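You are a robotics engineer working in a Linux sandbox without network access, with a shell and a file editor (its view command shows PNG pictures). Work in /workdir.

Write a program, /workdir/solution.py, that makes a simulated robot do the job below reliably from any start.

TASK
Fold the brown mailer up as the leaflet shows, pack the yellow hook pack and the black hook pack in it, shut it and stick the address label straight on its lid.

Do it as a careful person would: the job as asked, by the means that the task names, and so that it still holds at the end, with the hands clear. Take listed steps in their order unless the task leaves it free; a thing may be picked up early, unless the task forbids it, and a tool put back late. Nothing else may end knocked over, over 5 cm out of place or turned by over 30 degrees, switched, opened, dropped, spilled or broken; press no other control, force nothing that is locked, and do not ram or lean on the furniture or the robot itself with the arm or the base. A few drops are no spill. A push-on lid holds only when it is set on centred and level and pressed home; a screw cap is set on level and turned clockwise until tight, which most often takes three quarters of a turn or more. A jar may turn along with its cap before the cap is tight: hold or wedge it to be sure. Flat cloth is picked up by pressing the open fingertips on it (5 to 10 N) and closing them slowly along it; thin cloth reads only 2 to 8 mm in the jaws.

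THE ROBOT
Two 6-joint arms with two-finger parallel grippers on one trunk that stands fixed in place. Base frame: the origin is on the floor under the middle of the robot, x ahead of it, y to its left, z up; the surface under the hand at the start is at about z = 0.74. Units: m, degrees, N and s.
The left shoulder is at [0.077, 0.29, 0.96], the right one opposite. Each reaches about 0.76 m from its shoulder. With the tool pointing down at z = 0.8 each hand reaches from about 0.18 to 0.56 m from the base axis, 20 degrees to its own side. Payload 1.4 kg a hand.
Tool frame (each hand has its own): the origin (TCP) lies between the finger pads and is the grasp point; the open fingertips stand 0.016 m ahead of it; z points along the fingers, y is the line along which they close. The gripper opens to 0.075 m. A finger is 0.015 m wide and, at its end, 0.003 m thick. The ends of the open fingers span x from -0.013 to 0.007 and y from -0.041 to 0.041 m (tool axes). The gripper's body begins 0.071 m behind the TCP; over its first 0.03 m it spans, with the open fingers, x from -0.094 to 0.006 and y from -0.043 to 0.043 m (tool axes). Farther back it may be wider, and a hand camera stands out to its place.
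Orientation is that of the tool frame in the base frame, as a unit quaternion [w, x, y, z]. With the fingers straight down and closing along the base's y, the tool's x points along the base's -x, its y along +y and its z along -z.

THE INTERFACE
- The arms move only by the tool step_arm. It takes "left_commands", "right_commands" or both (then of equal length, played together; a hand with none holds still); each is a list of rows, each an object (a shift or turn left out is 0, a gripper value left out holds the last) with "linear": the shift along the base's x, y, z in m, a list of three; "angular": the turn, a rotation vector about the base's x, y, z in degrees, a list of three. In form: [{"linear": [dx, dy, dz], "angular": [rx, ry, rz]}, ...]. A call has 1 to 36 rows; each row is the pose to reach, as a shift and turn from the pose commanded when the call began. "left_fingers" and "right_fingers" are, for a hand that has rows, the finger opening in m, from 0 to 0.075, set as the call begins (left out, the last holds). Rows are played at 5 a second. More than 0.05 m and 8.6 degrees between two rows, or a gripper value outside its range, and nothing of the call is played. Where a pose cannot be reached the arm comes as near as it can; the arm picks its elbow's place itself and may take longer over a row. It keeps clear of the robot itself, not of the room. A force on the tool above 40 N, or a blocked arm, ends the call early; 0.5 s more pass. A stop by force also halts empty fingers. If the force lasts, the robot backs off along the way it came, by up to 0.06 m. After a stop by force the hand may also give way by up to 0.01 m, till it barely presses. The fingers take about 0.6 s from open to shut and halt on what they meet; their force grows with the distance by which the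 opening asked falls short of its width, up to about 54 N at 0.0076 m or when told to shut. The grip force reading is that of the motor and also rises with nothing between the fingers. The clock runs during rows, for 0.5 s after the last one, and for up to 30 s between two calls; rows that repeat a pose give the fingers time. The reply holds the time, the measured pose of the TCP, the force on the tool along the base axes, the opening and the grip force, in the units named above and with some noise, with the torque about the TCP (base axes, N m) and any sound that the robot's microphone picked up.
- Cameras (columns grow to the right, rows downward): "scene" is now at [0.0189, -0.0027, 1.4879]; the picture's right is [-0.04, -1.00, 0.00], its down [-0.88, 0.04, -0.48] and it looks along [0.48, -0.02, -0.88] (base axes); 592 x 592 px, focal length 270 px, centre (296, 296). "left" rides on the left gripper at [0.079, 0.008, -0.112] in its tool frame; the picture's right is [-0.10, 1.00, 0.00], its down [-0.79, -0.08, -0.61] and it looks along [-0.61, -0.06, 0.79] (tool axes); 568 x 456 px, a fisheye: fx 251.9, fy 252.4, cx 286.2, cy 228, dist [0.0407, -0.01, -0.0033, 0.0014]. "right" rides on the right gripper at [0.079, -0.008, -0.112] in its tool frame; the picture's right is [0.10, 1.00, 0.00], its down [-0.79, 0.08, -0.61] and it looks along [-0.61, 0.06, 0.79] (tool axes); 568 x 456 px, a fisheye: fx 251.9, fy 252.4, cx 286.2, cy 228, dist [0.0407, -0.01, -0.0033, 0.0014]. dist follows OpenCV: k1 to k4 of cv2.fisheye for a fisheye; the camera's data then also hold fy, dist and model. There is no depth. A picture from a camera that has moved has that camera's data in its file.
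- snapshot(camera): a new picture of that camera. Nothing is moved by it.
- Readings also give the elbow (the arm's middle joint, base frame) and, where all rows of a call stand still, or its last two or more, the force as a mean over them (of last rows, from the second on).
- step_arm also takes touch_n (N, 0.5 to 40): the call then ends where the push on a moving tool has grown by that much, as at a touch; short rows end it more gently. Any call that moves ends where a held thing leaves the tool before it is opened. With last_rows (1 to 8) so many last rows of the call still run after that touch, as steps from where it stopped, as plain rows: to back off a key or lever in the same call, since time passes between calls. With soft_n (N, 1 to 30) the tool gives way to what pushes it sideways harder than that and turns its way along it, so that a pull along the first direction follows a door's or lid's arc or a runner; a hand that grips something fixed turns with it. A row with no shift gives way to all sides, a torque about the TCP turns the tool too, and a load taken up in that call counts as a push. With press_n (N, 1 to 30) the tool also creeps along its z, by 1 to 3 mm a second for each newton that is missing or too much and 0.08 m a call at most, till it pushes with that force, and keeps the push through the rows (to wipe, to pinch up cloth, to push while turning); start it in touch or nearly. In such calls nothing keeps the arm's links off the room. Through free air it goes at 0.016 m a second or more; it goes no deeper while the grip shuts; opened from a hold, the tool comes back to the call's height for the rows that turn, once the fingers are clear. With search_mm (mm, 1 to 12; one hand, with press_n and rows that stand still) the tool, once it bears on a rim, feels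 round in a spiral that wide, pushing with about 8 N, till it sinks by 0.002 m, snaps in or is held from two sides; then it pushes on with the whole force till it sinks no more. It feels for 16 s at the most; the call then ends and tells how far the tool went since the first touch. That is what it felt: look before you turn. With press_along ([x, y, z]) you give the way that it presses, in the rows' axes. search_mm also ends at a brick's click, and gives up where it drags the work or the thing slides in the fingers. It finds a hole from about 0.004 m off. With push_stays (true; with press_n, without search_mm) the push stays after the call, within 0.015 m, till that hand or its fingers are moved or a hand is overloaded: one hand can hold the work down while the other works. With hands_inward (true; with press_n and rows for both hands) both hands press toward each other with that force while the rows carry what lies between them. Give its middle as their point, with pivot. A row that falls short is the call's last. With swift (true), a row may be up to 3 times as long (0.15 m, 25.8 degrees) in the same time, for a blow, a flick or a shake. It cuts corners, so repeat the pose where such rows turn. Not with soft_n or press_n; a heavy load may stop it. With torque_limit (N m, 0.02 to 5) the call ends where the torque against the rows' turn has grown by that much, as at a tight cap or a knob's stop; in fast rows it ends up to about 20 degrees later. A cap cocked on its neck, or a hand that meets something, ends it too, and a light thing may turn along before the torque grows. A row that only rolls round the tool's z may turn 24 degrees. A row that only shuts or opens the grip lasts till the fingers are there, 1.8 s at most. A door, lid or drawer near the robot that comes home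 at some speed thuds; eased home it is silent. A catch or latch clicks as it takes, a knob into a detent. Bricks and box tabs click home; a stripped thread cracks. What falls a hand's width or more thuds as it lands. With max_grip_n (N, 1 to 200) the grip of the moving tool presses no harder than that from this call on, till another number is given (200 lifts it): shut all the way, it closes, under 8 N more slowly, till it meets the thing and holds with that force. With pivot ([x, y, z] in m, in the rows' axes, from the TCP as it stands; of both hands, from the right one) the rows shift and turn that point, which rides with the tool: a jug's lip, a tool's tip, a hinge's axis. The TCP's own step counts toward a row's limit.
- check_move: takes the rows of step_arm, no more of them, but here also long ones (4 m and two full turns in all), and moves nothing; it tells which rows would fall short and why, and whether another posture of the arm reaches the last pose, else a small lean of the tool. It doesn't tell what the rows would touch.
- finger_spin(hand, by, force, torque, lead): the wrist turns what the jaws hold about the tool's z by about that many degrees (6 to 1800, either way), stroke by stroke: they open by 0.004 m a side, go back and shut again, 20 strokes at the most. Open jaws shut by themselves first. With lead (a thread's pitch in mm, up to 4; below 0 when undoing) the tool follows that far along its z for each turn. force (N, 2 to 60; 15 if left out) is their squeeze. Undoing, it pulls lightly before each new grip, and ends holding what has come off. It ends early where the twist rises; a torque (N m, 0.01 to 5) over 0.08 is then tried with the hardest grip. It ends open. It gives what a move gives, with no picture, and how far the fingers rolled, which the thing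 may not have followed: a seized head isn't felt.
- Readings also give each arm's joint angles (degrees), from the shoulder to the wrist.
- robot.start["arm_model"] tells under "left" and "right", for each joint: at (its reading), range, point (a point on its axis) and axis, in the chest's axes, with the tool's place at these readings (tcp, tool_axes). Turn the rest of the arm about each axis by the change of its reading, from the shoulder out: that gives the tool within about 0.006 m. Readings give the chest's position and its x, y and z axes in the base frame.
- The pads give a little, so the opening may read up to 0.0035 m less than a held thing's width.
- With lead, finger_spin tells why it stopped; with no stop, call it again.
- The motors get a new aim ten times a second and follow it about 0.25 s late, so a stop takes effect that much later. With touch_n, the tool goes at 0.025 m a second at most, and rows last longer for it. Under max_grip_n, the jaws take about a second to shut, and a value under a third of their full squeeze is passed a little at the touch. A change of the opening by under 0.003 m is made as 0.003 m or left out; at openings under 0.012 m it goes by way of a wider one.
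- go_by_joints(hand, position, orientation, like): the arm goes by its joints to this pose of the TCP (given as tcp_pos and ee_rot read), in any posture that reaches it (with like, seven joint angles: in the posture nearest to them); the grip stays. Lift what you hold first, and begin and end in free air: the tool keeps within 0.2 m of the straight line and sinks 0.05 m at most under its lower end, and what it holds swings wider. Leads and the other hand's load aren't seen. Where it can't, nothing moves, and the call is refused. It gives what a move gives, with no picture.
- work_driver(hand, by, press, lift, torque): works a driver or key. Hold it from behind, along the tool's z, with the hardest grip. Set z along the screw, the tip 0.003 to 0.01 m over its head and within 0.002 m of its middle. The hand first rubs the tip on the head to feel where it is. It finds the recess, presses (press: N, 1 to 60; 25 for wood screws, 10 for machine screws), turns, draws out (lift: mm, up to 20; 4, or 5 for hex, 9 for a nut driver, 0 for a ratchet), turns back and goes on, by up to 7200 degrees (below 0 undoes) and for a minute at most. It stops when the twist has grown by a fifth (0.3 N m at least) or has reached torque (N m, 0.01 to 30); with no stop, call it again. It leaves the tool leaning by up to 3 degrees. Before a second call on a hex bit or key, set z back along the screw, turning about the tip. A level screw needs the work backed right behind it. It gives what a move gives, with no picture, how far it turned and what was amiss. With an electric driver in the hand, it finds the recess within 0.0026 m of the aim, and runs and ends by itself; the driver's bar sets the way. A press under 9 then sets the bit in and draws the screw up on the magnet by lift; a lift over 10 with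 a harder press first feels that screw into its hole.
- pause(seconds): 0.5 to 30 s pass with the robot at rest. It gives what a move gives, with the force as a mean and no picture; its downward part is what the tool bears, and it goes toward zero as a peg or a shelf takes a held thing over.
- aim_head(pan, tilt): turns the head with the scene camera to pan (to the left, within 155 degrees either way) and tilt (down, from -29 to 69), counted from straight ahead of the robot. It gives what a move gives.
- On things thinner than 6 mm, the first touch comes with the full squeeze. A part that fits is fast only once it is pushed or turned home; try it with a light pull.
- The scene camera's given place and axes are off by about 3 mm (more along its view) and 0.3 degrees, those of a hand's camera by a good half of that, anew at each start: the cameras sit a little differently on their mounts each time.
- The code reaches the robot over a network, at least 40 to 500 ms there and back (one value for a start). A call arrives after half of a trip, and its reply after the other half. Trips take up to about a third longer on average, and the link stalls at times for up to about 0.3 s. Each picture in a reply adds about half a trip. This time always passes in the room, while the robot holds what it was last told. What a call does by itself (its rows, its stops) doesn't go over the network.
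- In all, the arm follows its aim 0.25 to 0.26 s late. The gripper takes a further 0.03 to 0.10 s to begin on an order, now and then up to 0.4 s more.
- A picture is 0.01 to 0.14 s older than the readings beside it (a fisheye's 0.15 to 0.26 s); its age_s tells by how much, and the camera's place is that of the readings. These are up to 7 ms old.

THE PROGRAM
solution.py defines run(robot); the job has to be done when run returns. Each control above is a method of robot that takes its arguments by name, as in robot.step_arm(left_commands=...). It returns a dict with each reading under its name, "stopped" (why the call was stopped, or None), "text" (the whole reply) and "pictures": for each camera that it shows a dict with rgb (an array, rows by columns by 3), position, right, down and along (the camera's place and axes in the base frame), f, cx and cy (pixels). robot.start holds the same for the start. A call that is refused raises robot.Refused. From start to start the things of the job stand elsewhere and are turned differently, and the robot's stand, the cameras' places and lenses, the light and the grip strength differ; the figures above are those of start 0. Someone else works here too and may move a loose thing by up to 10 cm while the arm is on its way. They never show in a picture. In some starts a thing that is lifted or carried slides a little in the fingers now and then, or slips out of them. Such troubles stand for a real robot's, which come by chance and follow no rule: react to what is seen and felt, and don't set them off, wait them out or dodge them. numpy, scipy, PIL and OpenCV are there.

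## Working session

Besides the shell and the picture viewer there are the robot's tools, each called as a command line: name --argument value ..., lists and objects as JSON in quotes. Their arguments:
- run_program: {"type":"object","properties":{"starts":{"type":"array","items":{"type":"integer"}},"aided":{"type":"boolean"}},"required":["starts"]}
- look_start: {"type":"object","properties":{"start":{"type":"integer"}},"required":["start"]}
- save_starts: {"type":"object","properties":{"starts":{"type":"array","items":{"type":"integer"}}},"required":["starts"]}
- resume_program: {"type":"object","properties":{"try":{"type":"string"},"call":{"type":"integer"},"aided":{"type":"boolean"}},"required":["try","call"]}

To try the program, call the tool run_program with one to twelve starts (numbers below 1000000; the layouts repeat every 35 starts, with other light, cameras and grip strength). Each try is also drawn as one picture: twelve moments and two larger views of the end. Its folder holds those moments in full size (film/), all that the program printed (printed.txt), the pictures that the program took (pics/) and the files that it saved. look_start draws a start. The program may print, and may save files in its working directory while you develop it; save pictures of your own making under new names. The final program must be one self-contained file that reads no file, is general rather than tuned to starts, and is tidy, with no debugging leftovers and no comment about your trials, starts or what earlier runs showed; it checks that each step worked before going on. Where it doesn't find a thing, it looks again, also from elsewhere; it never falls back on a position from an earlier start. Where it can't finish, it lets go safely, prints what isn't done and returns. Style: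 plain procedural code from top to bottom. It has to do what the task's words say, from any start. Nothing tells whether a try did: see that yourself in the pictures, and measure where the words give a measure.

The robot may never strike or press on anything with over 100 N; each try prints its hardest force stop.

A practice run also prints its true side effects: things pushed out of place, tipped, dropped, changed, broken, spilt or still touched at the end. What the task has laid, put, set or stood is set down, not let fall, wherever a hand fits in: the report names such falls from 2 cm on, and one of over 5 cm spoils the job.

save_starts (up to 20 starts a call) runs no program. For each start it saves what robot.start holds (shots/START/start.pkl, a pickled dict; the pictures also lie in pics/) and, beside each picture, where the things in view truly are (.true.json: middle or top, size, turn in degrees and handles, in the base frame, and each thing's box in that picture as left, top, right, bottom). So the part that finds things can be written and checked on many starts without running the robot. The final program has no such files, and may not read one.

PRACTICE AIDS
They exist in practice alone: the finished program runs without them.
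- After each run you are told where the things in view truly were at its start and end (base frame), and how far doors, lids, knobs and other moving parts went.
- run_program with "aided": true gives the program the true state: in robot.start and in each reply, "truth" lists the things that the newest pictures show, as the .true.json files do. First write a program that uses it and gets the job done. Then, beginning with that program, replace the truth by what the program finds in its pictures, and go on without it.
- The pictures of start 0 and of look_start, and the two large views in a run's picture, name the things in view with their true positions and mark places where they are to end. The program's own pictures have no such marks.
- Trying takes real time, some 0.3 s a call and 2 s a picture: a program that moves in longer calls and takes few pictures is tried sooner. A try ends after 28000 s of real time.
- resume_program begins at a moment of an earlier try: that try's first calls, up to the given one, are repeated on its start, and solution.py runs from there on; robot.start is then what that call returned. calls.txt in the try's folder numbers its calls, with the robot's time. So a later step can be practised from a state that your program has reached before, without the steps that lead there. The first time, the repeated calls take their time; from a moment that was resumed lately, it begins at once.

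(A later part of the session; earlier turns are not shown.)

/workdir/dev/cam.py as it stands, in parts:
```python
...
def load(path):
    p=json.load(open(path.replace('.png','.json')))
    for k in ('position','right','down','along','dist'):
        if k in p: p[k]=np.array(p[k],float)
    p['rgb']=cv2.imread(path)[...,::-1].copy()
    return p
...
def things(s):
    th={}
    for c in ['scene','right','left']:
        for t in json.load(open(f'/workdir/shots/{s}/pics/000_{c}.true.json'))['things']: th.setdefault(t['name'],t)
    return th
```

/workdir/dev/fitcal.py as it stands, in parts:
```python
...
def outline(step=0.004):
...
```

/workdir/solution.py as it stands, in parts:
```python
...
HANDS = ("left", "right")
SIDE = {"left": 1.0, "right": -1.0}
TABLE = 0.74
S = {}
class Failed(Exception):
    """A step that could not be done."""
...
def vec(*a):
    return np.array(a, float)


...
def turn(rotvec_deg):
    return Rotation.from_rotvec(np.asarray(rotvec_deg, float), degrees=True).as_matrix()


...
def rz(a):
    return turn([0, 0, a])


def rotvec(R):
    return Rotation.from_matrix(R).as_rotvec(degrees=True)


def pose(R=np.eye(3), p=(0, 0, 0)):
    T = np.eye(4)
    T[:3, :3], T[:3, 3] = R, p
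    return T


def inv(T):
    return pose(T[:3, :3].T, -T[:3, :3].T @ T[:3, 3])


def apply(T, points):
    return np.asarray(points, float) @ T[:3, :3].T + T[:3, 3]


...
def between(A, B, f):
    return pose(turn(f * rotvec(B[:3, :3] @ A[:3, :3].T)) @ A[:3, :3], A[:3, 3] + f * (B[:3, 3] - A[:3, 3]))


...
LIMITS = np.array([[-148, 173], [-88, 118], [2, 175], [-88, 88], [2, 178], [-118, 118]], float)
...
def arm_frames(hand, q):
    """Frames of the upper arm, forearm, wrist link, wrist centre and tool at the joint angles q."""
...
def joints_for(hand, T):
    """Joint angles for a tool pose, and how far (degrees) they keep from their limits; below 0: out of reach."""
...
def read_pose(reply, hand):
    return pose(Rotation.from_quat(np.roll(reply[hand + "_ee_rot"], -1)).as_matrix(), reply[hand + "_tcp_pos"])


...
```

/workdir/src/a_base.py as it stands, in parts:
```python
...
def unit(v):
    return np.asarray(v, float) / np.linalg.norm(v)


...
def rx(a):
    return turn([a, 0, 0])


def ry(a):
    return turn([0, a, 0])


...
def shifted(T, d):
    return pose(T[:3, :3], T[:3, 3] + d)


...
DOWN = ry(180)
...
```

```bash
cd /workdir; cat > src/b_motion.py <<'E'

# ---------------------------------------------------------------- moving

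FRICTION = vec(0.2, 0.68, 0.38, 0.33, 0.34, 0.36)


def small(x):
    return pose(turn(x[:3]), np.asarray(x[3:6]) / 1000)


def true_pose(hand, q, error=None):
    """Where the tool really is at the read joint angles q, by the arm's calibration."""
    x = S["error"][hand] if error is None else error
    foot = pose(p=(0.06, 0.3 * SIDE[hand], 0.96))
    sag = np.zeros(6)
    frames = arm_frames(hand, q)
    weight = np.cross(frames[3][:3, 2], [0, 0, 1])
    sag[3], sag[4] = x[18] * weight @ frames[2][:3, 1], x[19] * SIDE[hand] * weight @ frames[2][:3, 0]
    return foot @ small(x[6:12]) @ inv(foot) @ arm_frames(hand, q + x[:6] + sag)[4] @ small(x[12:18])


def motor_joints(hand, T):
    """The joint readings at which the tool really is at T, and their margin to the limits."""
    M = T
    for _ in range(5):
        q, margin = joints_for(hand, M)
        now = true_pose(hand, q)
        M = arm_frames(hand, q)[4]
        M = pose(T[:3, :3] @ now[:3, :3].T @ M[:3, :3], M[:3, 3] + T[:3, 3] - now[:3, 3])
    return joints_for(hand, M)


def tool(hand):
    return true_pose(hand, joints_for(hand, read_pose(S["reply"], hand))[0])


def opening(hand):
    return S["reply"][hand + "_gripper_width"]


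def begin(robot):
    S.update(robot=robot, reply=robot.start, error={h: np.zeros(20) for h in HANDS})
    S["command"] = {h: read_pose(robot.start, h) for h in HANDS}
    S["aim"] = dict(S["command"])
    S["lag"] = {h: np.zeros(6) for h in HANDS}
    S["mount"] = {h: inv(S["command"][h]) @ camera_pose(robot.start["pictures"][h]) for h in HANDS}


def play(commands, **options):
    """Sends motor poses, row by row, and keeps track of what is commanded."""
    for hand, poses in commands.items():
        C = S["command"][hand]
        options[hand + "_commands"] = [{"linear": (T[:3, 3] - C[:3, 3]).tolist(),
                                        "angular": rotvec(T[:3, :3] @ C[:3, :3].T).tolist()} for T in poses]
    reply = S["reply"] = S["robot"].step_arm(**options)
    for hand, poses in commands.items():
        S["command"][hand] = poses[-1]
        if reply["stopped"] or hand + " hand out of reach" in reply["text"]:
            S["command"][hand] = read_pose(reply, hand)
            S["aim"][hand] = tool(hand)
            S["lag"][hand] = np.zeros(6)
    return reply["stopped"]


def move(paths, speed=0.15, fingers=None, rest=0, **options):
    """Moves one or both tools through their lists of poses, in step, leading each joint by its friction."""
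    paths = {h: [S["aim"][h]] + (list(p) if isinstance(p, list) else [p]) for h, p in paths.items()}
    legs = max(len(p) for p in paths.values())
    paths = {h: p + [p[-1]] * (legs - len(p)) for h, p in paths.items()}
    spin = min(36, 15 + 200 * speed)
    times = [0]
    for i in range(legs - 1):
        times.append(times[-1] + 1e-4 + max(max(np.linalg.norm(p[i + 1][:3, 3] - p[i][:3, 3]) / speed,
                     np.linalg.norm(rotvec(p[i + 1][:3, :3] @ p[i][:3, :3].T)) / spin) for p in paths.values()))
    marks = [0]
    for a, b in zip(times[:-1], times[1:]):
        if b - marks[-1] >= 0.15 or b == times[-1]:
            marks += list(np.linspace(marks[-1], b, 1 + int(np.ceil((b - marks[-1]) / 0.2)))[1:])
    rows = {h: [] for h in paths}
    for hand, p in paths.items():
        before = motor_joints(hand, p[0])[0]
        for f in np.interp(marks[1:], times, range(legs)):
            i = min(int(f), legs - 2)
            q, margin = motor_joints(hand, between(p[i], p[i + 1], f - i))
            if margin < -8:
                raise Failed(f"the {hand} arm cannot reach its pose")
            S["lag"][hand] = np.clip(S["lag"][hand] + 4 * (q - before), -FRICTION, FRICTION)
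            before = q
            q = np.clip(q + S["lag"][hand], LIMITS[:, 0] + 1, LIMITS[:, 1] - 1)
            rows[hand].append(arm_frames(hand, q)[4])
        rows[hand] += [rows[hand][-1]] * rest
        S["aim"][hand] = p[-1]
    rows = thin_out(rows)
    options.update({h + "_fingers": w for h, w in (fingers or {}).items()})
    for i in range(0, len(next(iter(rows.values()))), 36):
        stopped = play({h: r[i:i + 36] for h, r in rows.items()}, **options)
        if stopped:
            return stopped
    return None


def thin_out(rows):
    """Puts in rows where a step would be longer than the robot takes."""
    out = {h: [S["command"][h]] for h in rows}
    for i in range(len(next(iter(rows.values())))):
        n = 1 + int(max(max(np.linalg.norm(r[i][:3, 3] - out[h][-1][:3, 3]) / 0.048,
                            np.linalg.norm(rotvec(r[i][:3, :3] @ out[h][-1][:3, :3].T)) / 8.4) for h, r in rows.items()))
        for h, r in rows.items():
            out[h] += [between(out[h][-1], r[i], k / n) for k in range(1, n + 1)]
    return {h: r[1:] for h, r in out.items()}


def settle(*hands, within=0.001):
    """Takes out what friction has left between aim and place."""
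    for _ in range(2):
        rows = {}
        for hand in hands:
            if np.linalg.norm(tool(hand)[:3, 3] - S["aim"][hand][:3, 3]) > within:
                aim = motor_joints(hand, S["aim"][hand])[0]
                now = joints_for(hand, read_pose(S["reply"], hand))[0]
                lead = joints_for(hand, S["command"][hand])[0] - now
                off = aim - now
                lead = np.where(np.abs(off) < 0.08, lead, np.where(lead * off > 0, lead, 0.7 * FRICTION * np.sign(off)))
                S["lag"][hand] = np.clip(lead, -1.6 * FRICTION, 1.6 * FRICTION)
                q = np.clip(aim + S["lag"][hand], LIMITS[:, 0] + 1, LIMITS[:, 1] - 1)
                rows[hand] = [arm_frames(hand, q)[4]] * 2
        if not rows:
            return
        play(thin_out(rows))


def grip(widths, rows=4, **options):
    options.update({h + "_fingers": w for h, w in widths.items()})
    play({h: [S["command"][h]] * rows for h in widths}, **options)

E
cat > src/c_camera.py <<'E'

# ---------------------------------------------------------------- cameras

def camera_pose(picture):
    u, _, vt = np.linalg.svd(np.stack([picture["right"], picture["down"], picture["along"]], 1))
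    return pose(u @ vt, picture["position"])


def look(camera):
    """A new picture, with the camera's calibrated pose under "pose"."""
    picture = dict(S["robot"].snapshot(camera=camera)["pictures"][camera])
    picture["camera"] = camera
    if camera == "scene":
        picture["pose"] = camera_pose(picture) @ S.get("head error", np.eye(4))
    else:
        picture["joints"] = joints_for(camera, camera_pose(picture) @ inv(S["mount"][camera]))[0]
        picture["pose"] = true_pose(camera, picture["joints"]) @ S["mount"][camera]
    picture["smooth"] = cv2.GaussianBlur(picture["rgb"].astype(np.float32), (0, 0), 0.7)
    return picture


def project(picture, points, camera=None):
    c = apply(inv(picture["pose"] if camera is None else camera), points)
    if "dist" not in picture:
        return c[..., :2] / np.maximum(c[..., 2:], 1e-3) * picture["f"] + [picture["cx"], picture["cy"]]
    r = np.hypot(c[..., 0], c[..., 1]) + 1e-12
    angle = np.arctan2(r, c[..., 2])
    scale = angle * np.polyval(list(picture["dist"][::-1]) + [1], angle * angle) / r
    return c[..., :2] * scale[..., None] * [picture["f"], picture["fy"]] + [picture["cx"], picture["cy"]]


def sample(image, uv):
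    uv = np.asarray(uv, np.float32)
    return cv2.remap(image, uv[..., 0], uv[..., 1], cv2.INTER_LINEAR)


def redness(rgb):
    """Above 0 on card, well below 0 on the table top, about 0 on the robot."""
    return (rgb[..., 0] - rgb[..., 1]) / (rgb.sum(-1) + 30)


def plan_view(picture, frame, xs, ys):
    """The picture as seen square onto the plane z = 0 of a frame; rows run along xs, columns along ys."""
    grid = np.stack(np.broadcast_arrays(xs[:, None], ys[None, :], 0.0), -1)
    return sample(picture["smooth"], project(picture, apply(frame, grid)))

E
cat > src/d_blank.py <<'E'

# ---------------------------------------------------------------- the flat blank
# The mailer's frame: origin under the middle of its floor, x toward the lid, y to the left, z up.

CARD = 0.003
HALF_OUTLINE = np.array([
    (-117.5, 12), (-117.5, 85), (-116, 85), (-116, 116), (-101, 138), (-63, 138), (-57.5, 138), (-57.5, 149),
    (-52.5, 149), (-49.5, 216), (49.5, 216), (52.5, 149), (57.5, 149), (57.5, 138), (63, 138), (101, 138),
    (116, 116), (116, 85), (119, 83), (130, 102), (145, 114), (168, 128), (201, 128), (219.5, 78), (227.5, 73),
    (267, 73), (278, 69), (282, 58), (282, 0)]) / 1000
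OUTLINE = np.vstack([HALF_OUTLINE, HALF_OUTLINE[::-1] * [1, -1]])


def edge_points(polygon, step=0.004):
    """Points along the long sides of a clockwise polygon, with their outward normals."""
    points, normals = [], []
    for a, b in zip(polygon, np.roll(polygon, -1, 0)):
        length = np.linalg.norm(b - a)
        for t in np.arange(0.004, length - 0.003, step) if length > 0.012 else []:
            points.append([*(a + (b - a) * t / length), CARD])
            normals.append([(a[1] - b[1]) / length, (b[0] - a[0]) / length, 0])
    return np.array(points), np.array(normals)


def find_edges(picture, camera, points, normals, reach):
    """Seeks the step from card to table across each point; gives which were found, where, and the normals."""
    uv = project(picture, points, camera)
    along = project(picture, points + 1e-4 * np.cross(normals, [0, 0, 1]), camera) - uv
    across = np.c_[-along[:, 1], along[:, 0]] / np.linalg.norm(along, axis=1, keepdims=True)
    across *= np.sign(np.sum(across * (project(picture, points + 1e-4 * normals, camera) - uv), 1))[:, None]
    steps = np.arange(-reach - 6, reach + 6.1, 0.5)
    line = sample(picture["smooth"], uv[:, None] + steps[None, :, None] * across[:, None])
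    red = redness(line)
    fall = (line[:, 10:-14, 0] - line[:, 14:-10, 0]) * ((red[:, 4:-20] > 0.02) & (red[:, 24:] < -0.05))
    i, k = np.arange(len(uv)), np.clip(fall.argmax(1), 1, fall.shape[1] - 2)
    a, b, c = fall[i, k - 1], fall[i, k], fall[i, k + 1]
    found = (b > 8) & (a > 0) & (c > 0) & (b >= a) & (b >= c)
    t = steps[12 + k] + 0.25 * (a - c) / np.minimum(a - 2 * b + c, -1e-6)
    return found, uv + t[:, None] * across, across


def fit_outline(picture, camera_of, count, reaches, stiffness):
    """Fits count numbers, which give the camera's pose in the mailer's frame, to the blank's outline."""
    points, normals = edge_points(OUTLINE)
    x = np.zeros(count)
    for reach in reaches:
        found, at, across = find_edges(picture, camera_of(x), points, normals, reach)
        if found.sum() < 40:
            return x, 0
        start = x
        fit = least_squares(lambda y: np.r_[
            np.sum((project(picture, points[found], camera_of(y)) - at[found]) * across[found], 1),
            (y - start) * (0.5 if reach > 15 else 0.02), y * stiffness], x, loss="cauchy", f_scale=reach / 4)
        x = fit.x
    return x, int(np.sum(np.abs(fit.fun[:found.sum()]) < 1))


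def on_table(x, y, yaw):
    return pose(rz(yaw), (x, y, TABLE))


def yaw_of(T):
    return np.degrees(np.arctan2(T[1, 0], T[0, 0]))


def find_blank(picture):
    """The pose of the flat blank in a scene picture, or None."""
    cell = 0.006
    xs, ys = np.arange(-0.25, 1.15, cell), np.arange(-0.75, 0.95, cell)
    red = redness(plan_view(picture, pose(p=(0, 0, TABLE + CARD)), xs, ys))
    vote = (np.clip((red - 0.03) / 0.03, 0, 1) - np.clip((-red - 0.03) / 0.04, 0, 1)).astype(np.float32)
    best, half = (0, None), 52
    for yaw in range(-180, 180, 3):
        shape = np.zeros((2 * half + 1, 2 * half + 1), np.uint8)
        corners = (OUTLINE @ rz(yaw)[:2, :2].T)[:, ::-1] / cell + half
        cv2.fillPoly(shape, [np.round(corners * 16).astype(np.int32)], 1, shift=4)
        weights = 2.0 * shape - cv2.dilate(shape, np.ones((7, 7), np.uint8))
        _, score, _, (j, i) = cv2.minMaxLoc(cv2.matchTemplate(vote, weights.astype(np.float32), cv2.TM_CCORR))
        if score > best[0]:
            best = score, on_table(xs[i + half], ys[j + half], yaw)
    if best[1] is None:
        return None
    placed = lambda x: best[1] @ pose(rz(x[0]), (x[1] / 1000, x[2] / 1000, 0))
    x, hits = fit_outline(picture, lambda x: inv(placed(x)) @ picture["pose"], 3, (6, 4, 3, 2), 0)
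    return placed(x) if hits > 120 else None


def calibrate_head(picture, blank):
    """Corrects the scene camera's pose so that the blank has its true size and shape on the table."""
    x, hits = fit_outline(picture, lambda x: inv(blank) @ picture["pose"] @ small(x), 6, (3, 2, 2),
                          vec(2, 2, 2, 0.2, 0.2, 0.1))
    if hits > 120:
        S["head error"] = S.get("head error", np.eye(4)) @ small(x)


def sight_blank(hand, blank):
    """Measures the tool's true pose from a picture of the blank and adds it to the arm's calibration."""
    picture = look(hand)
    guess = inv(blank) @ picture["pose"]
    camera_of = lambda x: pose(turn(x[:3]) @ guess[:3, :3], guess[:3, 3] + x[3:] / 1000)
    sights = S.setdefault("sights", {h: [] for h in HANDS})[hand]
    x, hits = fit_outline(picture, camera_of, 6, (60, 40, 30, 20, 12, 6, 4, 3)[3 * (len(sights) > 1):], 0)
    if hits < 70:
        return False
    sights.append((picture["joints"], blank @ camera_of(x) @ inv(S["mount"][hand])))
    spread = vec(1, 1.5, 1.5, 5, 4, 3, 0.7, 0.7, 0.7, 12, 8, 4, 0.4, 0.4, 0.7, 2.5, 2.5, 2.5, 0.6, 0.6)
    usual = np.r_[np.zeros(18), 0.6, 0.6]

    def misfit(error):
        out = [(error - usual) / spread]
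        for q, seen in sights:
            T = true_pose(hand, q, error)
            out += [rotvec(T[:3, :3] @ seen[:3, :3].T) / 0.35, (T[:3, 3] - seen[:3, 3]) / 0.001]
        return np.concatenate(out)

    S["error"][hand] = least_squares(misfit, S["error"][hand], loss="soft_l1", f_scale=2, max_nfev=8).x
    S["aim"][hand] = tool(hand)
    return True

E
cat > dev/harness.py <<'E'

import pickle as _pk, base64 as _b64, zlib as _zl
np.set_printoptions(precision=1, suppress=True, linewidth=200)
class _Count:
    def __init__(s, r, n): s._r = r; s.n = n; s.start = r.start; s.Refused = r.Refused; s.truth = {}; s.last=None
    def __getattr__(s, k):
        f = getattr(s._r, k)
        def g(*a, **kw):
            out = f(*a, **kw); s.n += 1
            if isinstance(out, dict):
                s.last = out.get('truth')
                extra = [l for l in out.get('text', '').split('\n') if any(w in l for w in ('stopped', 'reach', 'leant', 'sound', 'click', 'heard', 'clear', 'left the', 'thud', 'slid'))]
                if extra: print('  !', s.n, ' | '.join(extra)[:300])
            return out
        return g
SHORT = {'front wall': 'F', 'back wall': 'B', 'lid': 'Lid', 'tuck flap': 'T', 'left front ear': 'lfe', 'right front ear': 'rfe', 'left back ear': 'lbe', 'right back ear': 'rbe',
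         'left outer wall': 'lo', 'left wall top': 'lt', 'left inner wall': 'li', 'right outer wall': 'ro', 'right wall top': 'rt', 'right inner wall': 'ri', 'left lid wing': 'lw', 'right lid wing': 'rw'}
def truth():
    d = {}
    for t in S['robot'].last or []:
        if t['name'] == 'brown mailer': d['box'] = t
        elif t['name'][13:] in SHORT: d[SHORT[t['name'][13:]]] = t['now']
        elif t['name'] == 'address label': d['label'] = t
    return d
def tell(tag=''):
    d = truth(); b = d.get('box')
    s = ' '.join(f"{k}={d[k]:.0f}" for k in SHORT.values() if k in d and abs(d[k]) > 0.6)
    print(f"[{S['robot'].n}] {tag}:", s, ('| box %s %s t%s' % (b['centre'], b['yaw'] + 90, b['tilt'])) if b else '')
def where(h):
    B = S['box']; T = inv(B) @ tool(h); A = inv(B) @ S['aim'][h]
    print('    ', h, 'tip', apply(T, [0, 0, 0.016]) * 1000, 'aim', apply(A, [0, 0, 0.016]) * 1000, 'F', B[:3, :3].T @ S['reply'][h + '_ft_force'], 'w %.1f' % (opening(h) * 1000))
def checkpoint(name):
    d = {k: v for k, v in S.items() if k != 'robot'}
    d['reply'] = {k: v for k, v in d['reply'].items() if k != 'pictures'}
    _pk.dump((S['robot'].n, d), open(f'ck_{name}.pkl', 'wb')); print('CHECKPOINT', name, S['robot'].n)
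def dev_begin(robot):
    if _STATE:
        n, d = _pk.loads(_zl.decompress(_b64.b64decode(_STATE))); S.update(d); S['robot'] = _Count(robot, n); return True
    begin(_Count(robot, 0)); return False
def keep(name, obj): _pk.dump(obj, open(name + '.pkl', 'wb'))
E
cat > dev/build.py <<'E'
import sys,glob,pickle,base64,zlib
# build.py experiment.py [checkpoint.pkl]
src=''.join(open(f).read() for f in sorted(glob.glob('/workdir/src/[a-y]_*.py')))
st=''
if len(sys.argv)>2:
    raw=open(sys.argv[2],'rb').read(); st=base64.b64encode(zlib.compress(raw)).decode(); print('resume at call',pickle.loads(raw)[0])
open('/workdir/solution.py','w').write(src+open('/workdir/dev/harness.py').read()+f'\n_STATE={st!r}\n'+open(sys.argv[1]).read())
compile(open('/workdir/solution.py').read(),'s','exec')
E
cat > dev/t_blank.py <<'E'
import sys,glob,pickle,time
exec(''.join(open(f).read() for f in sorted(glob.glob('/workdir/src/[a-y]_*.py'))))
sys.path.insert(0,'dev'); from cam import things
for s in range(35):
    p=dict(pickle.load(open(f'shots/{s}/start.pkl','rb'))['pictures']['scene']);p['pose']=camera_pose(p);p['smooth']=cv2.GaussianBlur(p['rgb'].astype(np.float32),(0,0),.7)
    t=time.time();B=find_blank(p);m=things(s)['brown mailer']
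    print(s,None if B is None else (np.round((B[:2,3]-m['centre'][:2])*1000).tolist(),round(float(yaw_of(B)-m['yaw']-90),1)),round(time.time()-t,1),end='; ')
E
python3 dev/t_blank.py
```

```text
0 ([1.0, 4.0], -0.2) 0.2; 1 ([1.0, -3.0], 0.3) 0.2; 2 ([1.0, 2.0], -0.2) 0.2; 3 ([1.0, 3.0], 0.0) 0.2; 4 ([-4.0, 4.0], -0.1) 0.2; 5 ([-1.0, 4.0], 0.6) 0.1; 6 ([2.0, 0.0], 0.6) 0.1; 7 ([1.0, 6.0], 0.3) 0.2; 8 ([-5.0, 4.0], 0.7) 0.2; 9 ([-3.0, 1.0], 0.1) 0.1; 10 ([1.0, 1.0], -0.4) 0.1; 11 ([0.0, 4.0], 0.4) 0.1; 12 ([8.0, -0.0], 0.2) 0.1; 13 ([2.0, 4.0], 0.6) 0.1; 14 ([-4.0, -5.0], -0.5) 0.2; 15 ([4.0, 0.0], -0.7) 0.2; 16 ([5.0, -3.0], -0.2) 0.2; 17 ([4.0, -0.0], 0.3) 0.2; 18 ([2.0, 7.0], -0.4) 0.2; 19 ([0.0, 4.0], -0.1) 0.2; 20 ([2.0, 3.0], 0.1) 0.1; 21 ([-2.0, 2.0], 0.3) 0.2; 22 ([2.0, 1.0], 0.1) 0.2; 23 ([1.0, 3.0], -0.3) 0.1; 24 ([8.0, -3.0], -0.1) 0.1; 25 ([3.0, 2.0], -0.3) 0.1; 26 ([4.0, -1.0], -0.3) 0.2; 27 ([-1.0, 5.0], -0.1) 0.2; 28 ([2.0, -3.0], 0.3) 0.2; 29 ([-2.0, 1.0], -0.1) 0.2; 30 ([-2.0, -2.0], -0.1) 0.1; 31 ([-2.0, 0.0], 0.3) 0.2; 32 ([4.0, 4.0], -0.7) 0.1; 33 ([1.0, 1.0], -0.5) 0.2; 34 ([-3.0, -1.0], 0.3) 0.2; 
```

```bash
cd /workdir; cat > src/e_setup.py <<'E'

# ---------------------------------------------------------------- getting ready

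TIP = vec(-0.002, 0, 0.016)


def hand_pose(tip, pointing=(0, 0, -1), camera_side=(-1, 0, 0), point=TIP):
    """The tool pose that puts a point of the tool at tip, fingers along pointing, hand camera to camera_side."""
    z = unit(pointing)
    x = unit(np.asarray(camera_side, float) - z * (z @ np.asarray(camera_side, float)))
    R = np.stack([x, np.cross(z, x), z], 1)
    return pose(R, np.asarray(tip, float) - R @ point)


def park(*hands):
    move({h: [shifted(S["aim"][h], [0, 0, max(0, 0.93 - S["aim"][h][2, 3])]),
              pose(DOWN, (0.27, 0.33 * SIDE[h], 0.99))] for h in hands}, speed=0.22)


def calibrate_arm(hand, blank):
    s = SIDE[hand]
    centre = blank[:3, 3]
    toward = np.degrees(np.arctan2(centre[1] - 0.3 * s, centre[0] - 0.06))
    for dx, dy, height, yaw, pitch, lean in ((0, 0.04, 0.13, 0, 10, 0), (-0.08, 0.1, 0.08, -30, -25, 0),
                                             (-0.04, -0.05, 0.07, 70, 0, -25), (0.08, 0, 0.07, 90, -10, 20),
                                             (0.1, 0.06, 0.08, 0, -30, 20), (0.06, 0.1, 0.07, -80, -10, -20),
                                             (-0.06, 0.06, 0.06, -60, 20, 20), (0, 0.06, 0.1, 0, 25, 0)):
        R = rz(toward) @ ry(pitch) @ rx(s * lean) @ rz(s * yaw) @ DOWN
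        T = pose(R, centre + vec(dx, s * dy, height))
        if motor_joints(hand, T)[1] > 3:
            move({hand: T}, speed=0.2, rest=1)
            sight_blank(hand, blank)

E
cat > dev/x1.py <<'E'
def run(robot):
    dev_begin(robot); robot=S['robot']
    park(*HANDS)
    pic=look('scene'); B=find_blank(pic); calibrate_head(pic,B); S['box']=B; print(B[:3,3]*1000,yaw_of(B)); tell('start')
    for h in HANDS:
        calibrate_arm(h,B); print(h,len(S['sights'][h]),S['error'][h])
        for q,seen in S['sights'][h]:
            T=true_pose(h,q); print('   ',rotvec(T[:3,:3]@seen[:3,:3].T),1000*(T[:3,3]-seen[:3,3]))
        park(h)
    grip({h:0.0 for h in HANDS})
    checkpoint('cal')
    pics=[]
    def shot(c):
        p=look(c); del p['smooth']; p['tools']={h:tool(h) for h in HANDS}; p['w']={h:opening(h) for h in HANDS}; pics.append(p)
    shot('left');shot('right')
    move({'left':B@hand_pose((0.02,0.10,0.20),(0,-0.2,-1),(-0.3,1,0)),'right':B@hand_pose((0,-0.04,0.07),(0,0,-1),(-1,0,0))},fingers={'left':0.075},rest=1); settle(*HANDS); where('left');where('right')
    move({'left':B@hand_pose((0.0,0.08,0.16),(0,-0.5,-1),(0,1,0))},rest=1); settle('left'); where('left')
    shot('left')
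    for cs in ((-1,1,0),(-1,-1,0),(0,-1,0),(0.6,-1,0)):
        move({'right':B@hand_pose((0,-0.04,0.07),(0,0,-1),cs)},rest=1);where('right'); shot('left')
    grip({'right':0.075}); shot('left'); shot('right')
    move({'right':B@hand_pose((0,-0.04,0.07),(0,0,-1),(0,-1,0))},rest=1); shot('left')
    grip({'right':0.04}); shot('right')
    keep('pics',pics)
E
python3 dev/build.py dev/x1.py
```

```text
(no output)
```

run_program --starts '[0]' --aided true

```text
start 0: the program crashed; ended at 51 s after 27 calls; force stops 0; side effects: none; picture: runs/007_start0/film.png
truly, at the start (base frame, m): brown mailer middle [0.391, 0.018, 0.741], turned -100.0 degrees; hook pack middle [0.32, 0.259, 0.749], turned -74.0 degrees; brown mailer inside top [0.395, 0.017, 0.743], turned -100.0 degrees; hook pack middle [0.467, 0.33, 0.749], turned 12.0 degrees; address label middle [0.5, -0.372, 0.815], turned -109.0 degrees; brown mailer right front ear middle [0.287, -0.075, 0.741], turned to -0.0 degrees (shut 90.0, open 0.0); brown mailer right outer wall middle [0.37, -0.099, 0.741], turned to -0.0 degrees (shut 90.0, open 0.0); brown mailer right wall top middle [0.364, -0.133, 0.741], turned to 0.0 degrees (shut 90.0, open 0.0); brown mailer right inner wall middle [0.358, -0.165, 0.741], turned to 0.0 degrees (shut 90.0, open 0.0); brown mailer front wall middle [0.306, 0.033, 0.741], turned to 0.0 degrees (shut 90.0, open 0.0); brown mailer right back ear middle [0.456, -0.106, 0.741], turned to 0.0 degrees (shut 90.0, open 0.0); brown mailer left front ear middle [0.327, 0.141, 0.741], turned to -0.0 degrees (shut 90.0, open 0.0); brown mailer back wall middle [0.477, 0.002, 0.741], turned to -0.0 degrees (shut 90.0, open 0.0); brown mailer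 left outer wall middle [0.413, 0.135, 0.741], turned to -0.0 degrees (shut 90.0, open 0.0); brown mailer left wall top middle [0.419, 0.168, 0.741], turned to 0.0 degrees (shut 90.0, open 0.0); brown mailer left inner wall middle [0.425, 0.201, 0.741], turned to 0.0 degrees (shut 90.0, open 0.0)
truly, at the end (base frame, m): brown mailer middle [0.391, 0.018, 0.741], turned -100.0 degrees; hook pack middle [0.32, 0.259, 0.749], turned -74.0 degrees; hook pack middle [0.467, 0.33, 0.749], turned 12.0 degrees; address label middle [0.5, -0.372, 0.815], turned -109.0 degrees; brown mailer right front ear middle [0.287, -0.075, 0.741], turned to -0.0 degrees (shut 90.0, open 0.0); brown mailer right outer wall middle [0.37, -0.099, 0.741], turned to -0.0 degrees (shut 90.0, open 0.0); brown mailer front wall middle [0.306, 0.033, 0.741], turned to 0.0 degrees (shut 90.0, open 0.0); brown mailer right wall top middle [0.364, -0.133, 0.741], turned to 0.0 degrees (shut 90.0, open 0.0); brown mailer right inner wall middle [0.358, -0.165, 0.741], turned to 0.0 degrees (shut 90.0, open 0.0); brown mailer right back ear middle [0.456, -0.106, 0.741], turned to 0.0 degrees (shut 90.0, open 0.0); brown mailer back wall middle [0.477, 0.002, 0.741], turned to -0.0 degrees (shut 90.0, open 0.0); brown mailer left front ear middle [0.327, 0.141, 0.741], turned to -0.0 degrees (shut 90.0, open 0.0); brown mailer left outer wall middle [0.413, 0.135, 0.741], turned to -0.0 degrees (shut 90.0, open 0.0); door lever middle [0.089, 0.464, 1.021], turned to -0.0 degrees (shut 0.0, open 40.0); brown mailer right lid wing middle [0.544, -0.111, 0.741], turned to 0.0 degrees (shut 90.0, open 0.0); brown mailer left back ear middle [0.495, 0.11, 0.741], turned to 0.0 degrees (shut 90.0, open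 0.0)
truly, parts that move: brown mailer right front ear turns from 90 (shut) to 0 (open) degrees: -0 at the start, -0 to -0 on the way, -0 at the end; brown mailer right outer wall turns from 90 (shut) to 0 (open) degrees: -0 at the start, -0 to -0 on the way, -0 at the end; brown mailer right wall top turns from 90 (shut) to 0 (open) degrees: 0 at the start, 0 to 0 on the way, 0 at the end; brown mailer right inner wall turns from 90 (shut) to 0 (open) degrees: 0 at the start, 0 to 0 on the way, 0 at the end; brown mailer front wall turns from 90 (shut) to 0 (open) degrees: 0 at the start, 0 to 0 on the way, 0 at the end; brown mailer right back ear turns from 90 (shut) to 0 (open) degrees: 0 at the start, 0 to 0 on the way, 0 at the end; brown mailer left front ear turns from 90 (shut) to 0 (open) degrees: -0 at the start, -0 to -0 on the way, -0 at the end; brown mailer back wall turns from 90 (shut) to 0 (open) degrees: -0 at the start, -0 to -0 on the way, -0 at the end
[392.5  21.9 740. ] -10.212896658126711
[2] start:  | box [0.391, 0.018, 0.741] -10.0 t0
left 6 [-0.2  0.8  1.   6.  -1.3  1.3  0.5 -0.2  0.1 32.6  5.  -0.3 -0.1 -0.4 -0.1 -3.6  1.   1.7  0.4  0.3]
    [ 0.3  0.1 -0.1] [-1.3 -0.5 -0. ]
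    [-0.1  0.   0.1] [0.8 0.6 0.3]
    [ 0.  -0.2 -0.2] [-1.3 -1.9  0.4]
    [0.1 0.2 0. ] [2.9 1.  0.5]
    [-0.   0.2  0.2] [ 0.2  0.2 -1.3]
    [-0.1 -0.3 -0.1] [-0.6  0.1 -0.1]
right 6 [ 0.7  0.3  0.6 -0.   2.2 -2.5  0.2 -0.4  0.4  6.2  4.2  0.9 -0.1 -0.2 -0.1  1.7 -1.2 -2.5  0.6  0.4]
    [-0.1  0.1 -0.1] [-0.7  0.5 -1.2]
    [ 0.1 -0.2 -0. ] [-0.3 -1.2 -0.1]
    [-0.2  0.3 -0.1] [1.  2.2 0.2]
    [-0.   0.2 -0. ] [ 0.7 -2.1  1.7]
    [-0.1  0.3 -0.1] [ 0.7  0.4 -0.3]
    [ 0.1 -0.1  0.4] [-1.7  0.  -0.1]
Traceback (most recent call last):
  File "solution.py", line 499, in run
    park(h)
    ~~~~^^^
  File "solution.py", line 431, in park
    move({h: [shifted(S["aim"][h], [0, 0, max(0, 0.93 - S["aim"][h][2, 3])]),
    ~~~~^^^^^^^^^^^^^^^^^^^^^^^^^^^^^^^^^^^^^^^^^^^^^^^^^^^^^^^^^^^^^^^^^^^^^
  File "solution.py", line 201, in move
    raise Failed(f"the {hand} arm cannot reach its pose")
<run_path>.Failed: the right arm cannot reach its pose
```

```bash
cd /workdir; python3 - <<'E'
s=open('src/b_motion.py').read()
s=s.replace('''def thin_out(rows):''','''def swing(hand, A, B):
    """A way from pose A to pose B through free air that the joints can follow: a list of poses."""
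    straight = [between(A, B, f) for f in np.linspace(0, 1, 9)[1:]]
    a, b = motor_joints(hand, A)[0], motor_joints(hand, B)[0]
    if all(motor_joints(hand, T)[1] > 0 for T in straight[:-1]) and abs(a[5] - b[5]) < 150:
        return straight
    way = [true_pose(hand, a + f * (b - a)) for f in np.linspace(0, 1, 9)[1:-1]]
    return [shifted(T, [0, 0, max(0, U[2, 3] - T[2, 3])]) for T, U in zip(way, straight)] + [B]


def thin_out(rows):''')
open('src/b_motion.py','w').write(s)
s=open('src/e_setup.py').read()
s=s.replace('''    move({h: [shifted(S["aim"][h], [0, 0, max(0, 0.93 - S["aim"][h][2, 3])]),
              pose(DOWN, (0.27, 0.33 * SIDE[h], 0.99))] for h in hands}, speed=0.22)''','''    move({h: swing(h, S["aim"][h], pose(DOWN, (0.29, 0.33 * SIDE[h], 0.99))) for h in hands}, speed=0.22)''')
s=s.replace("move({hand: T}, speed=0.2, rest=1)","move({hand: swing(hand, S[\"aim\"][hand], T)}, speed=0.2, rest=1)")
s=s.replace("(0, 0.04, 0.13, 0, 10, 0)","(0, 0.04, 0.13, 0, 0, 0)").replace("(-0.06, 0.06, 0.06, -60, 20, 20), (0, 0.06, 0.1, 0, 25, 0)","(-0.06, 0.06, 0.06, -60, 10, 20), (0, 0.06, 0.1, 20, 10, -15)")
open('src/e_setup.py','w').write(s)
E
python3 dev/build.py dev/x1.py
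```

```text
(no output)
```

run_program --starts '[0]' --aided true

```text
start 0: the program ran to its end; ended at 96 s after 59 calls; force stops 0; side effects: none; picture: runs/008_start0/film.png
truly, at the start (base frame, m): brown mailer middle [0.391, 0.018, 0.741], turned -100.0 degrees; hook pack middle [0.32, 0.259, 0.749], turned -74.0 degrees; brown mailer inside top [0.395, 0.017, 0.743], turned -100.0 degrees; hook pack middle [0.467, 0.33, 0.749], turned 12.0 degrees; address label middle [0.5, -0.372, 0.815], turned -109.0 degrees; brown mailer right front ear middle [0.287, -0.075, 0.741], turned to -0.0 degrees (shut 90.0, open 0.0); brown mailer right outer wall middle [0.37, -0.099, 0.741], turned to -0.0 degrees (shut 90.0, open 0.0); brown mailer right wall top middle [0.364, -0.133, 0.741], turned to 0.0 degrees (shut 90.0, open 0.0); brown mailer right inner wall middle [0.358, -0.165, 0.741], turned to 0.0 degrees (shut 90.0, open 0.0); brown mailer front wall middle [0.306, 0.033, 0.741], turned to 0.0 degrees (shut 90.0, open 0.0); brown mailer right back ear middle [0.456, -0.106, 0.741], turned to 0.0 degrees (shut 90.0, open 0.0); brown mailer left front ear middle [0.327, 0.141, 0.741], turned to -0.0 degrees (shut 90.0, open 0.0); brown mailer back wall middle [0.477, 0.002, 0.741], turned to -0.0 degrees (shut 90.0, open 0.0); brown mailer left outer wall middle [0.413, 0.135, 0.741], turned to -0.0 degrees (shut 90.0, open 0.0); brown mailer left wall top middle [0.419, 0.168, 0.741], turned to 0.0 degrees (shut 90.0, open 0.0); brown mailer left inner wall middle [0.425, 0.201, 0.741], turned to 0.0 degrees (shut 90.0, open 0.0)
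truly, at the end (base frame, m): brown mailer middle [0.391, 0.018, 0.741], turned -100.0 degrees; hook pack middle [0.32, 0.259, 0.749], turned -74.0 degrees; brown mailer inside top [0.395, 0.017, 0.743], turned -100.0 degrees; hook pack middle [0.467, 0.33, 0.749], turned 12.0 degrees; address label middle [0.5, -0.372, 0.815], turned -109.0 degrees; brown mailer right outer wall middle [0.37, -0.099, 0.741], turned to -0.0 degrees (shut 90.0, open 0.0); brown mailer back wall middle [0.477, 0.002, 0.741], turned to -0.0 degrees (shut 90.0, open 0.0); brown mailer front wall middle [0.306, 0.033, 0.741], turned to 0.0 degrees (shut 90.0, open 0.0); brown mailer right back ear middle [0.456, -0.106, 0.741], turned to 0.0 degrees (shut 90.0, open 0.0); brown mailer right front ear middle [0.287, -0.075, 0.741], turned to -0.0 degrees (shut 90.0, open 0.0); brown mailer right wall top middle [0.364, -0.133, 0.741], turned to 0.0 degrees (shut 90.0, open 0.0); brown mailer right inner wall middle [0.358, -0.165, 0.741], turned to 0.0 degrees (shut 90.0, open 0.0); brown mailer left outer wall middle [0.413, 0.135, 0.741], turned to -0.0 degrees (shut 90.0, open 0.0); brown mailer left wall top middle [0.419, 0.168, 0.741], turned to 0.0 degrees (shut 90.0, open 0.0); brown mailer left back ear middle [0.495, 0.11, 0.741], turned to 0.0 degrees (shut 90.0, open 0.0); brown mailer left front ear middle [0.327, 0.141, 0.741], turned to -0.0 degrees (shut 90.0, open 0.0)
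truly, parts that move: brown mailer right front ear turns from 90 (shut) to 0 (open) degrees: -0 at the start, -0 to -0 on the way, -0 at the end; brown mailer right outer wall turns from 90 (shut) to 0 (open) degrees: -0 at the start, -0 to -0 on the way, -0 at the end; brown mailer right wall top turns from 90 (shut) to 0 (open) degrees: 0 at the start, 0 to 0 on the way, 0 at the end; brown mailer right inner wall turns from 90 (shut) to 0 (open) degrees: 0 at the start, 0 to 0 on the way, 0 at the end; brown mailer front wall turns from 90 (shut) to 0 (open) degrees: 0 at the start, 0 to 0 on the way, 0 at the end; brown mailer right back ear turns from 90 (shut) to 0 (open) degrees: 0 at the start, 0 to 0 on the way, 0 at the end; brown mailer left front ear turns from 90 (shut) to 0 (open) degrees: -0 at the start, -0 to -0 on the way, -0 at the end; brown mailer back wall turns from 90 (shut) to 0 (open) degrees: -0 at the start, -0 to -0 on the way, -0 at the end
[392.5  21.8 740. ] -10.199346927222177
[2] start:  | box [0.391, 0.018, 0.741] -10.0 t0
left 8 [-0.3  0.6  1.1  6.1 -1.2  1.3  0.2  0.1  0.2 33.1  4.7 -1.5 -0.3 -0.3 -0.1 -4.5  0.3  0.8  0.2  0.2]
    [ 0.5  0.3 -0.4] [ 1.4 -2.9  0.3]
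    [0.3 0.  0.2] [-0.8 -0.1 -0.1]
    [-0.7 -1.7  0.1] [-0.6  3.9  0. ]
    [-0.1  0.3  0.1] [-0.2 -0.6  0.2]
    [0.  0.3 0.3] [ 2.8  0.7 -0.5]
    [-0.   0.6  0.1] [ 1.8  0.3 -1.4]
    [ 0.1 -0.3 -0.2] [-1.7 -0.  -0.2]
    [-0.3 -2.1  0.1] [-2.2 -0.4  2.2]
right 7 [ 0.7  0.6 -0.1  0.3  2.2 -2.5  0.2 -0.4  0.3  4.7  3.2  0.2 -0.1 -0.2 -0.1  1.7 -0.8 -2.1  0.9  0.4]
    [-0.3  0.5  0.3] [1.  0.3 1. ]
    [-0.   0.1 -0.1] [-0.9  0.9 -1.4]
    [ 0.1 -0.3 -0. ] [-1.1 -1.2 -0.1]
    [-0.2  0.2 -0.2] [1.  2.4 0.2]
    [ 0.1  0.1 -0. ] [ 1.  -2.3  1.9]
    [ 0.   0.2 -0.2] [ 0.7 -0.1 -0.6]
    [ 0.1 -0.3  0.2] [-2.1 -0.1 -0.6]
CHECKPOINT cal 35
     left tip [ 18.9 101.4 198.7] aim [ 19.4 101.9 199.6] F [-3.5  1.8 -1.8] w 75.1
     right tip [ -1.8 -37.9  68.5] aim [ -2. -40.  70.] F [ 2.8  1.2 -1. ] w 0.0
     left tip [  0.8  81.3 159.7] aim [ -0.   81.8 159.1] F [2.1 1.4 0.2] w 75.1
     right tip [ -1.9 -38.6  69.6] aim [ -1.4 -38.6  70. ] F [ 3.6  3.  -0.2] w 0.0
  ! 47 right hand out of reach, approached as far as the arm can: row 10 (row 10: the arm would meet the other arm; short by 0.0 m and 3.0 degrees)
     right tip [  0.  -43.6  69.8] aim [  0.  -43.6  69.8] F [-1.9 -3.2  0. ] w 0.0
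  ! 49 right hand out of reach, approached as far as the arm can: row 1 (row 1: the arm would meet the other arm; short by 0.004 m and 8.0 degrees)
     right tip [  0.  -43.5  69.8] aim [  0.  -43.5  69.8] F [-1.5 -3.9  0.2] w 0.0
  ! 51 right hand out of reach, approached as far as the arm can: row 1 (row 1: the arm would meet the other arm; short by 0.004 m and 8.0 degrees)
     right tip [  0.  -43.5  69.8] aim [  0.  -43.5  69.8] F [-2.4 -3.6 -0.5] w 0.0
  ! 56 right hand out of reach, approached as far as the arm can: row 1 (row 1: the arm would meet the other arm; short by 0.003 m and 8.0 degrees)
```

```bash
cd /workdir; python3 - <<'E'
import pickle,cv2,numpy as np
P=pickle.load(open('runs/008_start0/pics.pkl','rb'))
ims=[P[i]['rgb'][::-1,::-1] for i in (0,2,3,4,7,8)]
M=np.vstack([np.hstack(ims[:3]),np.hstack(ims[3:])]); M=(255*(M/255.)**0.6).astype(np.uint8)
cv2.imwrite('dev/m.png',M[...,::-1])
E
```

```text
(no output)
```

View /workdir/dev/m.png

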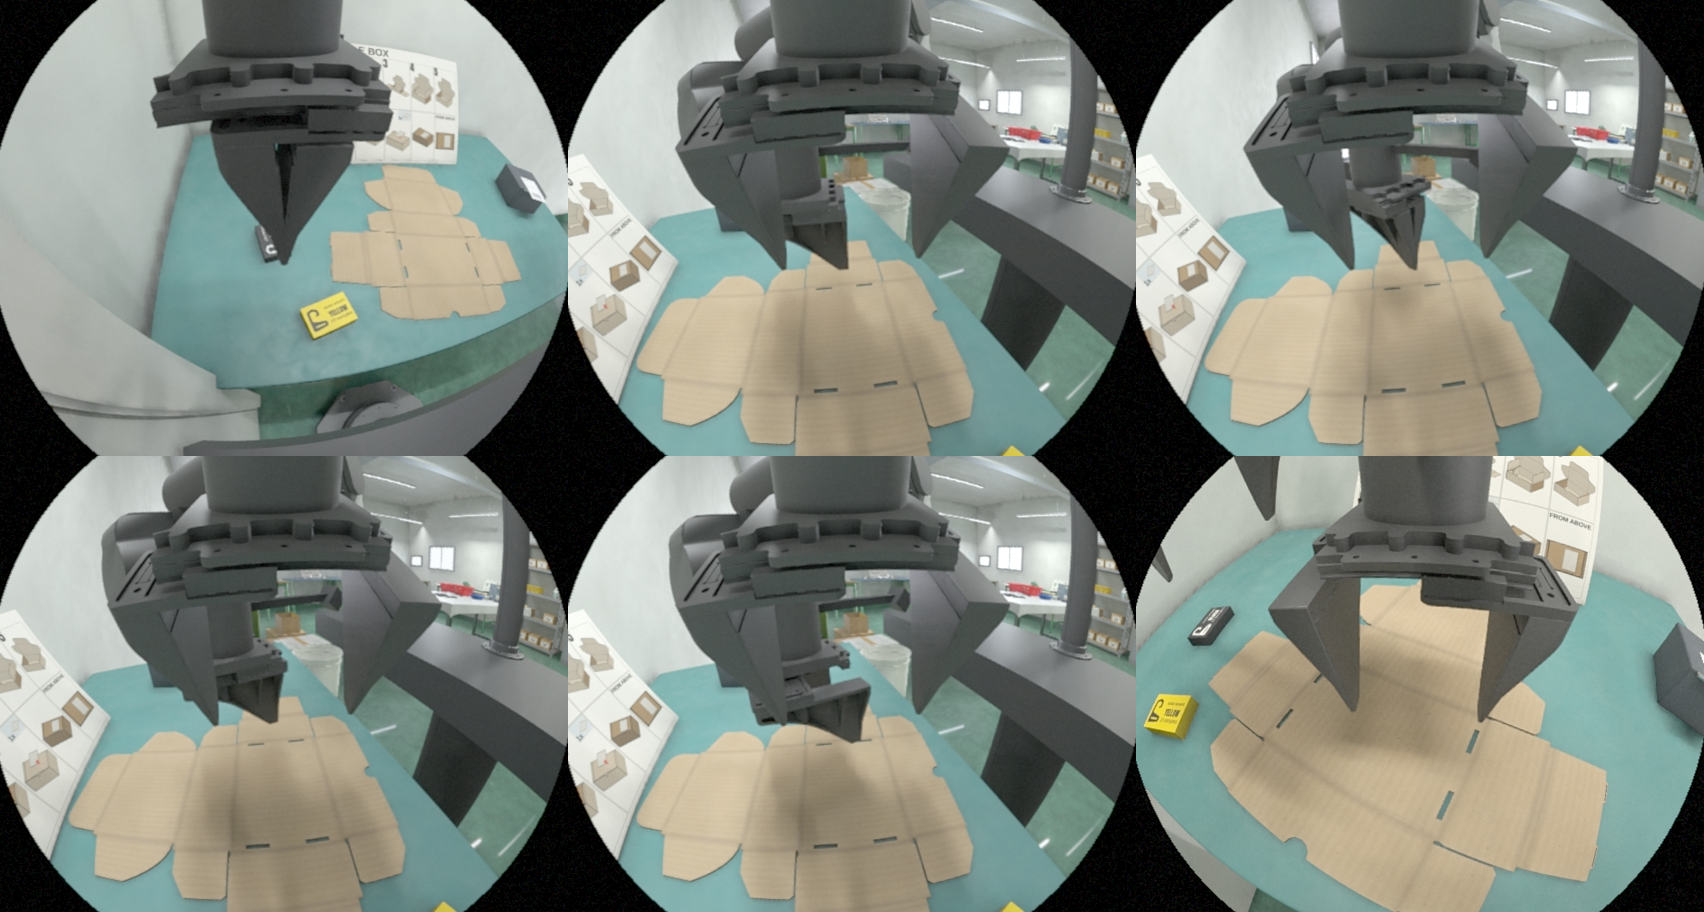

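```bash
cd /workdir; cat > dev/lib.py <<'E'
import sys,glob,pickle,time
exec(''.join(open(f).read() for f in sorted(glob.glob('/workdir/src/[a-y]_*.py'))))
np.set_printoptions(precision=1, suppress=True, linewidth=200)
def prep(p):
    p['smooth']=p['rgb'].astype(np.float32); return p
def gridded(p,frame,xs,ys,gam=0.55):
    im=(255*(np.clip(plan_view(prep(p),frame,xs,ys),0,255)/255)**gam).astype(np.uint8).copy()
    for t in range(-300,300,10):
        for ax,a in ((0,xs),(1,ys)):
            i=int(np.argmin(abs(a-t/1000)))
            if 0<i<len(a)-1:
                o=im.copy(); cv2.line(o,(0,i) if ax==0 else (i,0),(im.shape[1],i) if ax==0 else (i,im.shape[0]),(255,255,0) if t else (255,0,0),1); im=cv2.addWeighted(o,.35,im,.65,0)
                if t%20==0: cv2.putText(im,str(t),(0,i) if ax==0 else (i,12),0,0.4,(255,0,0),1)
    return im
E
python3 - <<'E'
exec(open('dev/lib.py').read())
P=pickle.load(open('runs/008_start0/pics.pkl','rb'))
zs=np.arange(-0.13,0.03,0.00025)
Fxz=pose(np.array([[0,1,0],[0,0,1],[1,0,0.]]))
a=gridded(P[4],P[4]['tools']['right']@Fxz,zs,np.arange(-0.11,0.03,0.00025))
Fyz=pose(np.array([[0,0,-1],[0,1,0],[1,0,0.]]),(0.005,0,0))
b=gridded(P[0],P[0]['tools']['left']@Fyz,zs,np.arange(-0.06,0.06,0.00025))
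c=gridded(P[2],P[2]['tools']['left']@Fyz,zs,np.arange(-0.08,0.08,0.00025))
cv2.imwrite('dev/m.png',np.hstack([a,b,c])[...,::-1])
E
```

```text
(no output)
```

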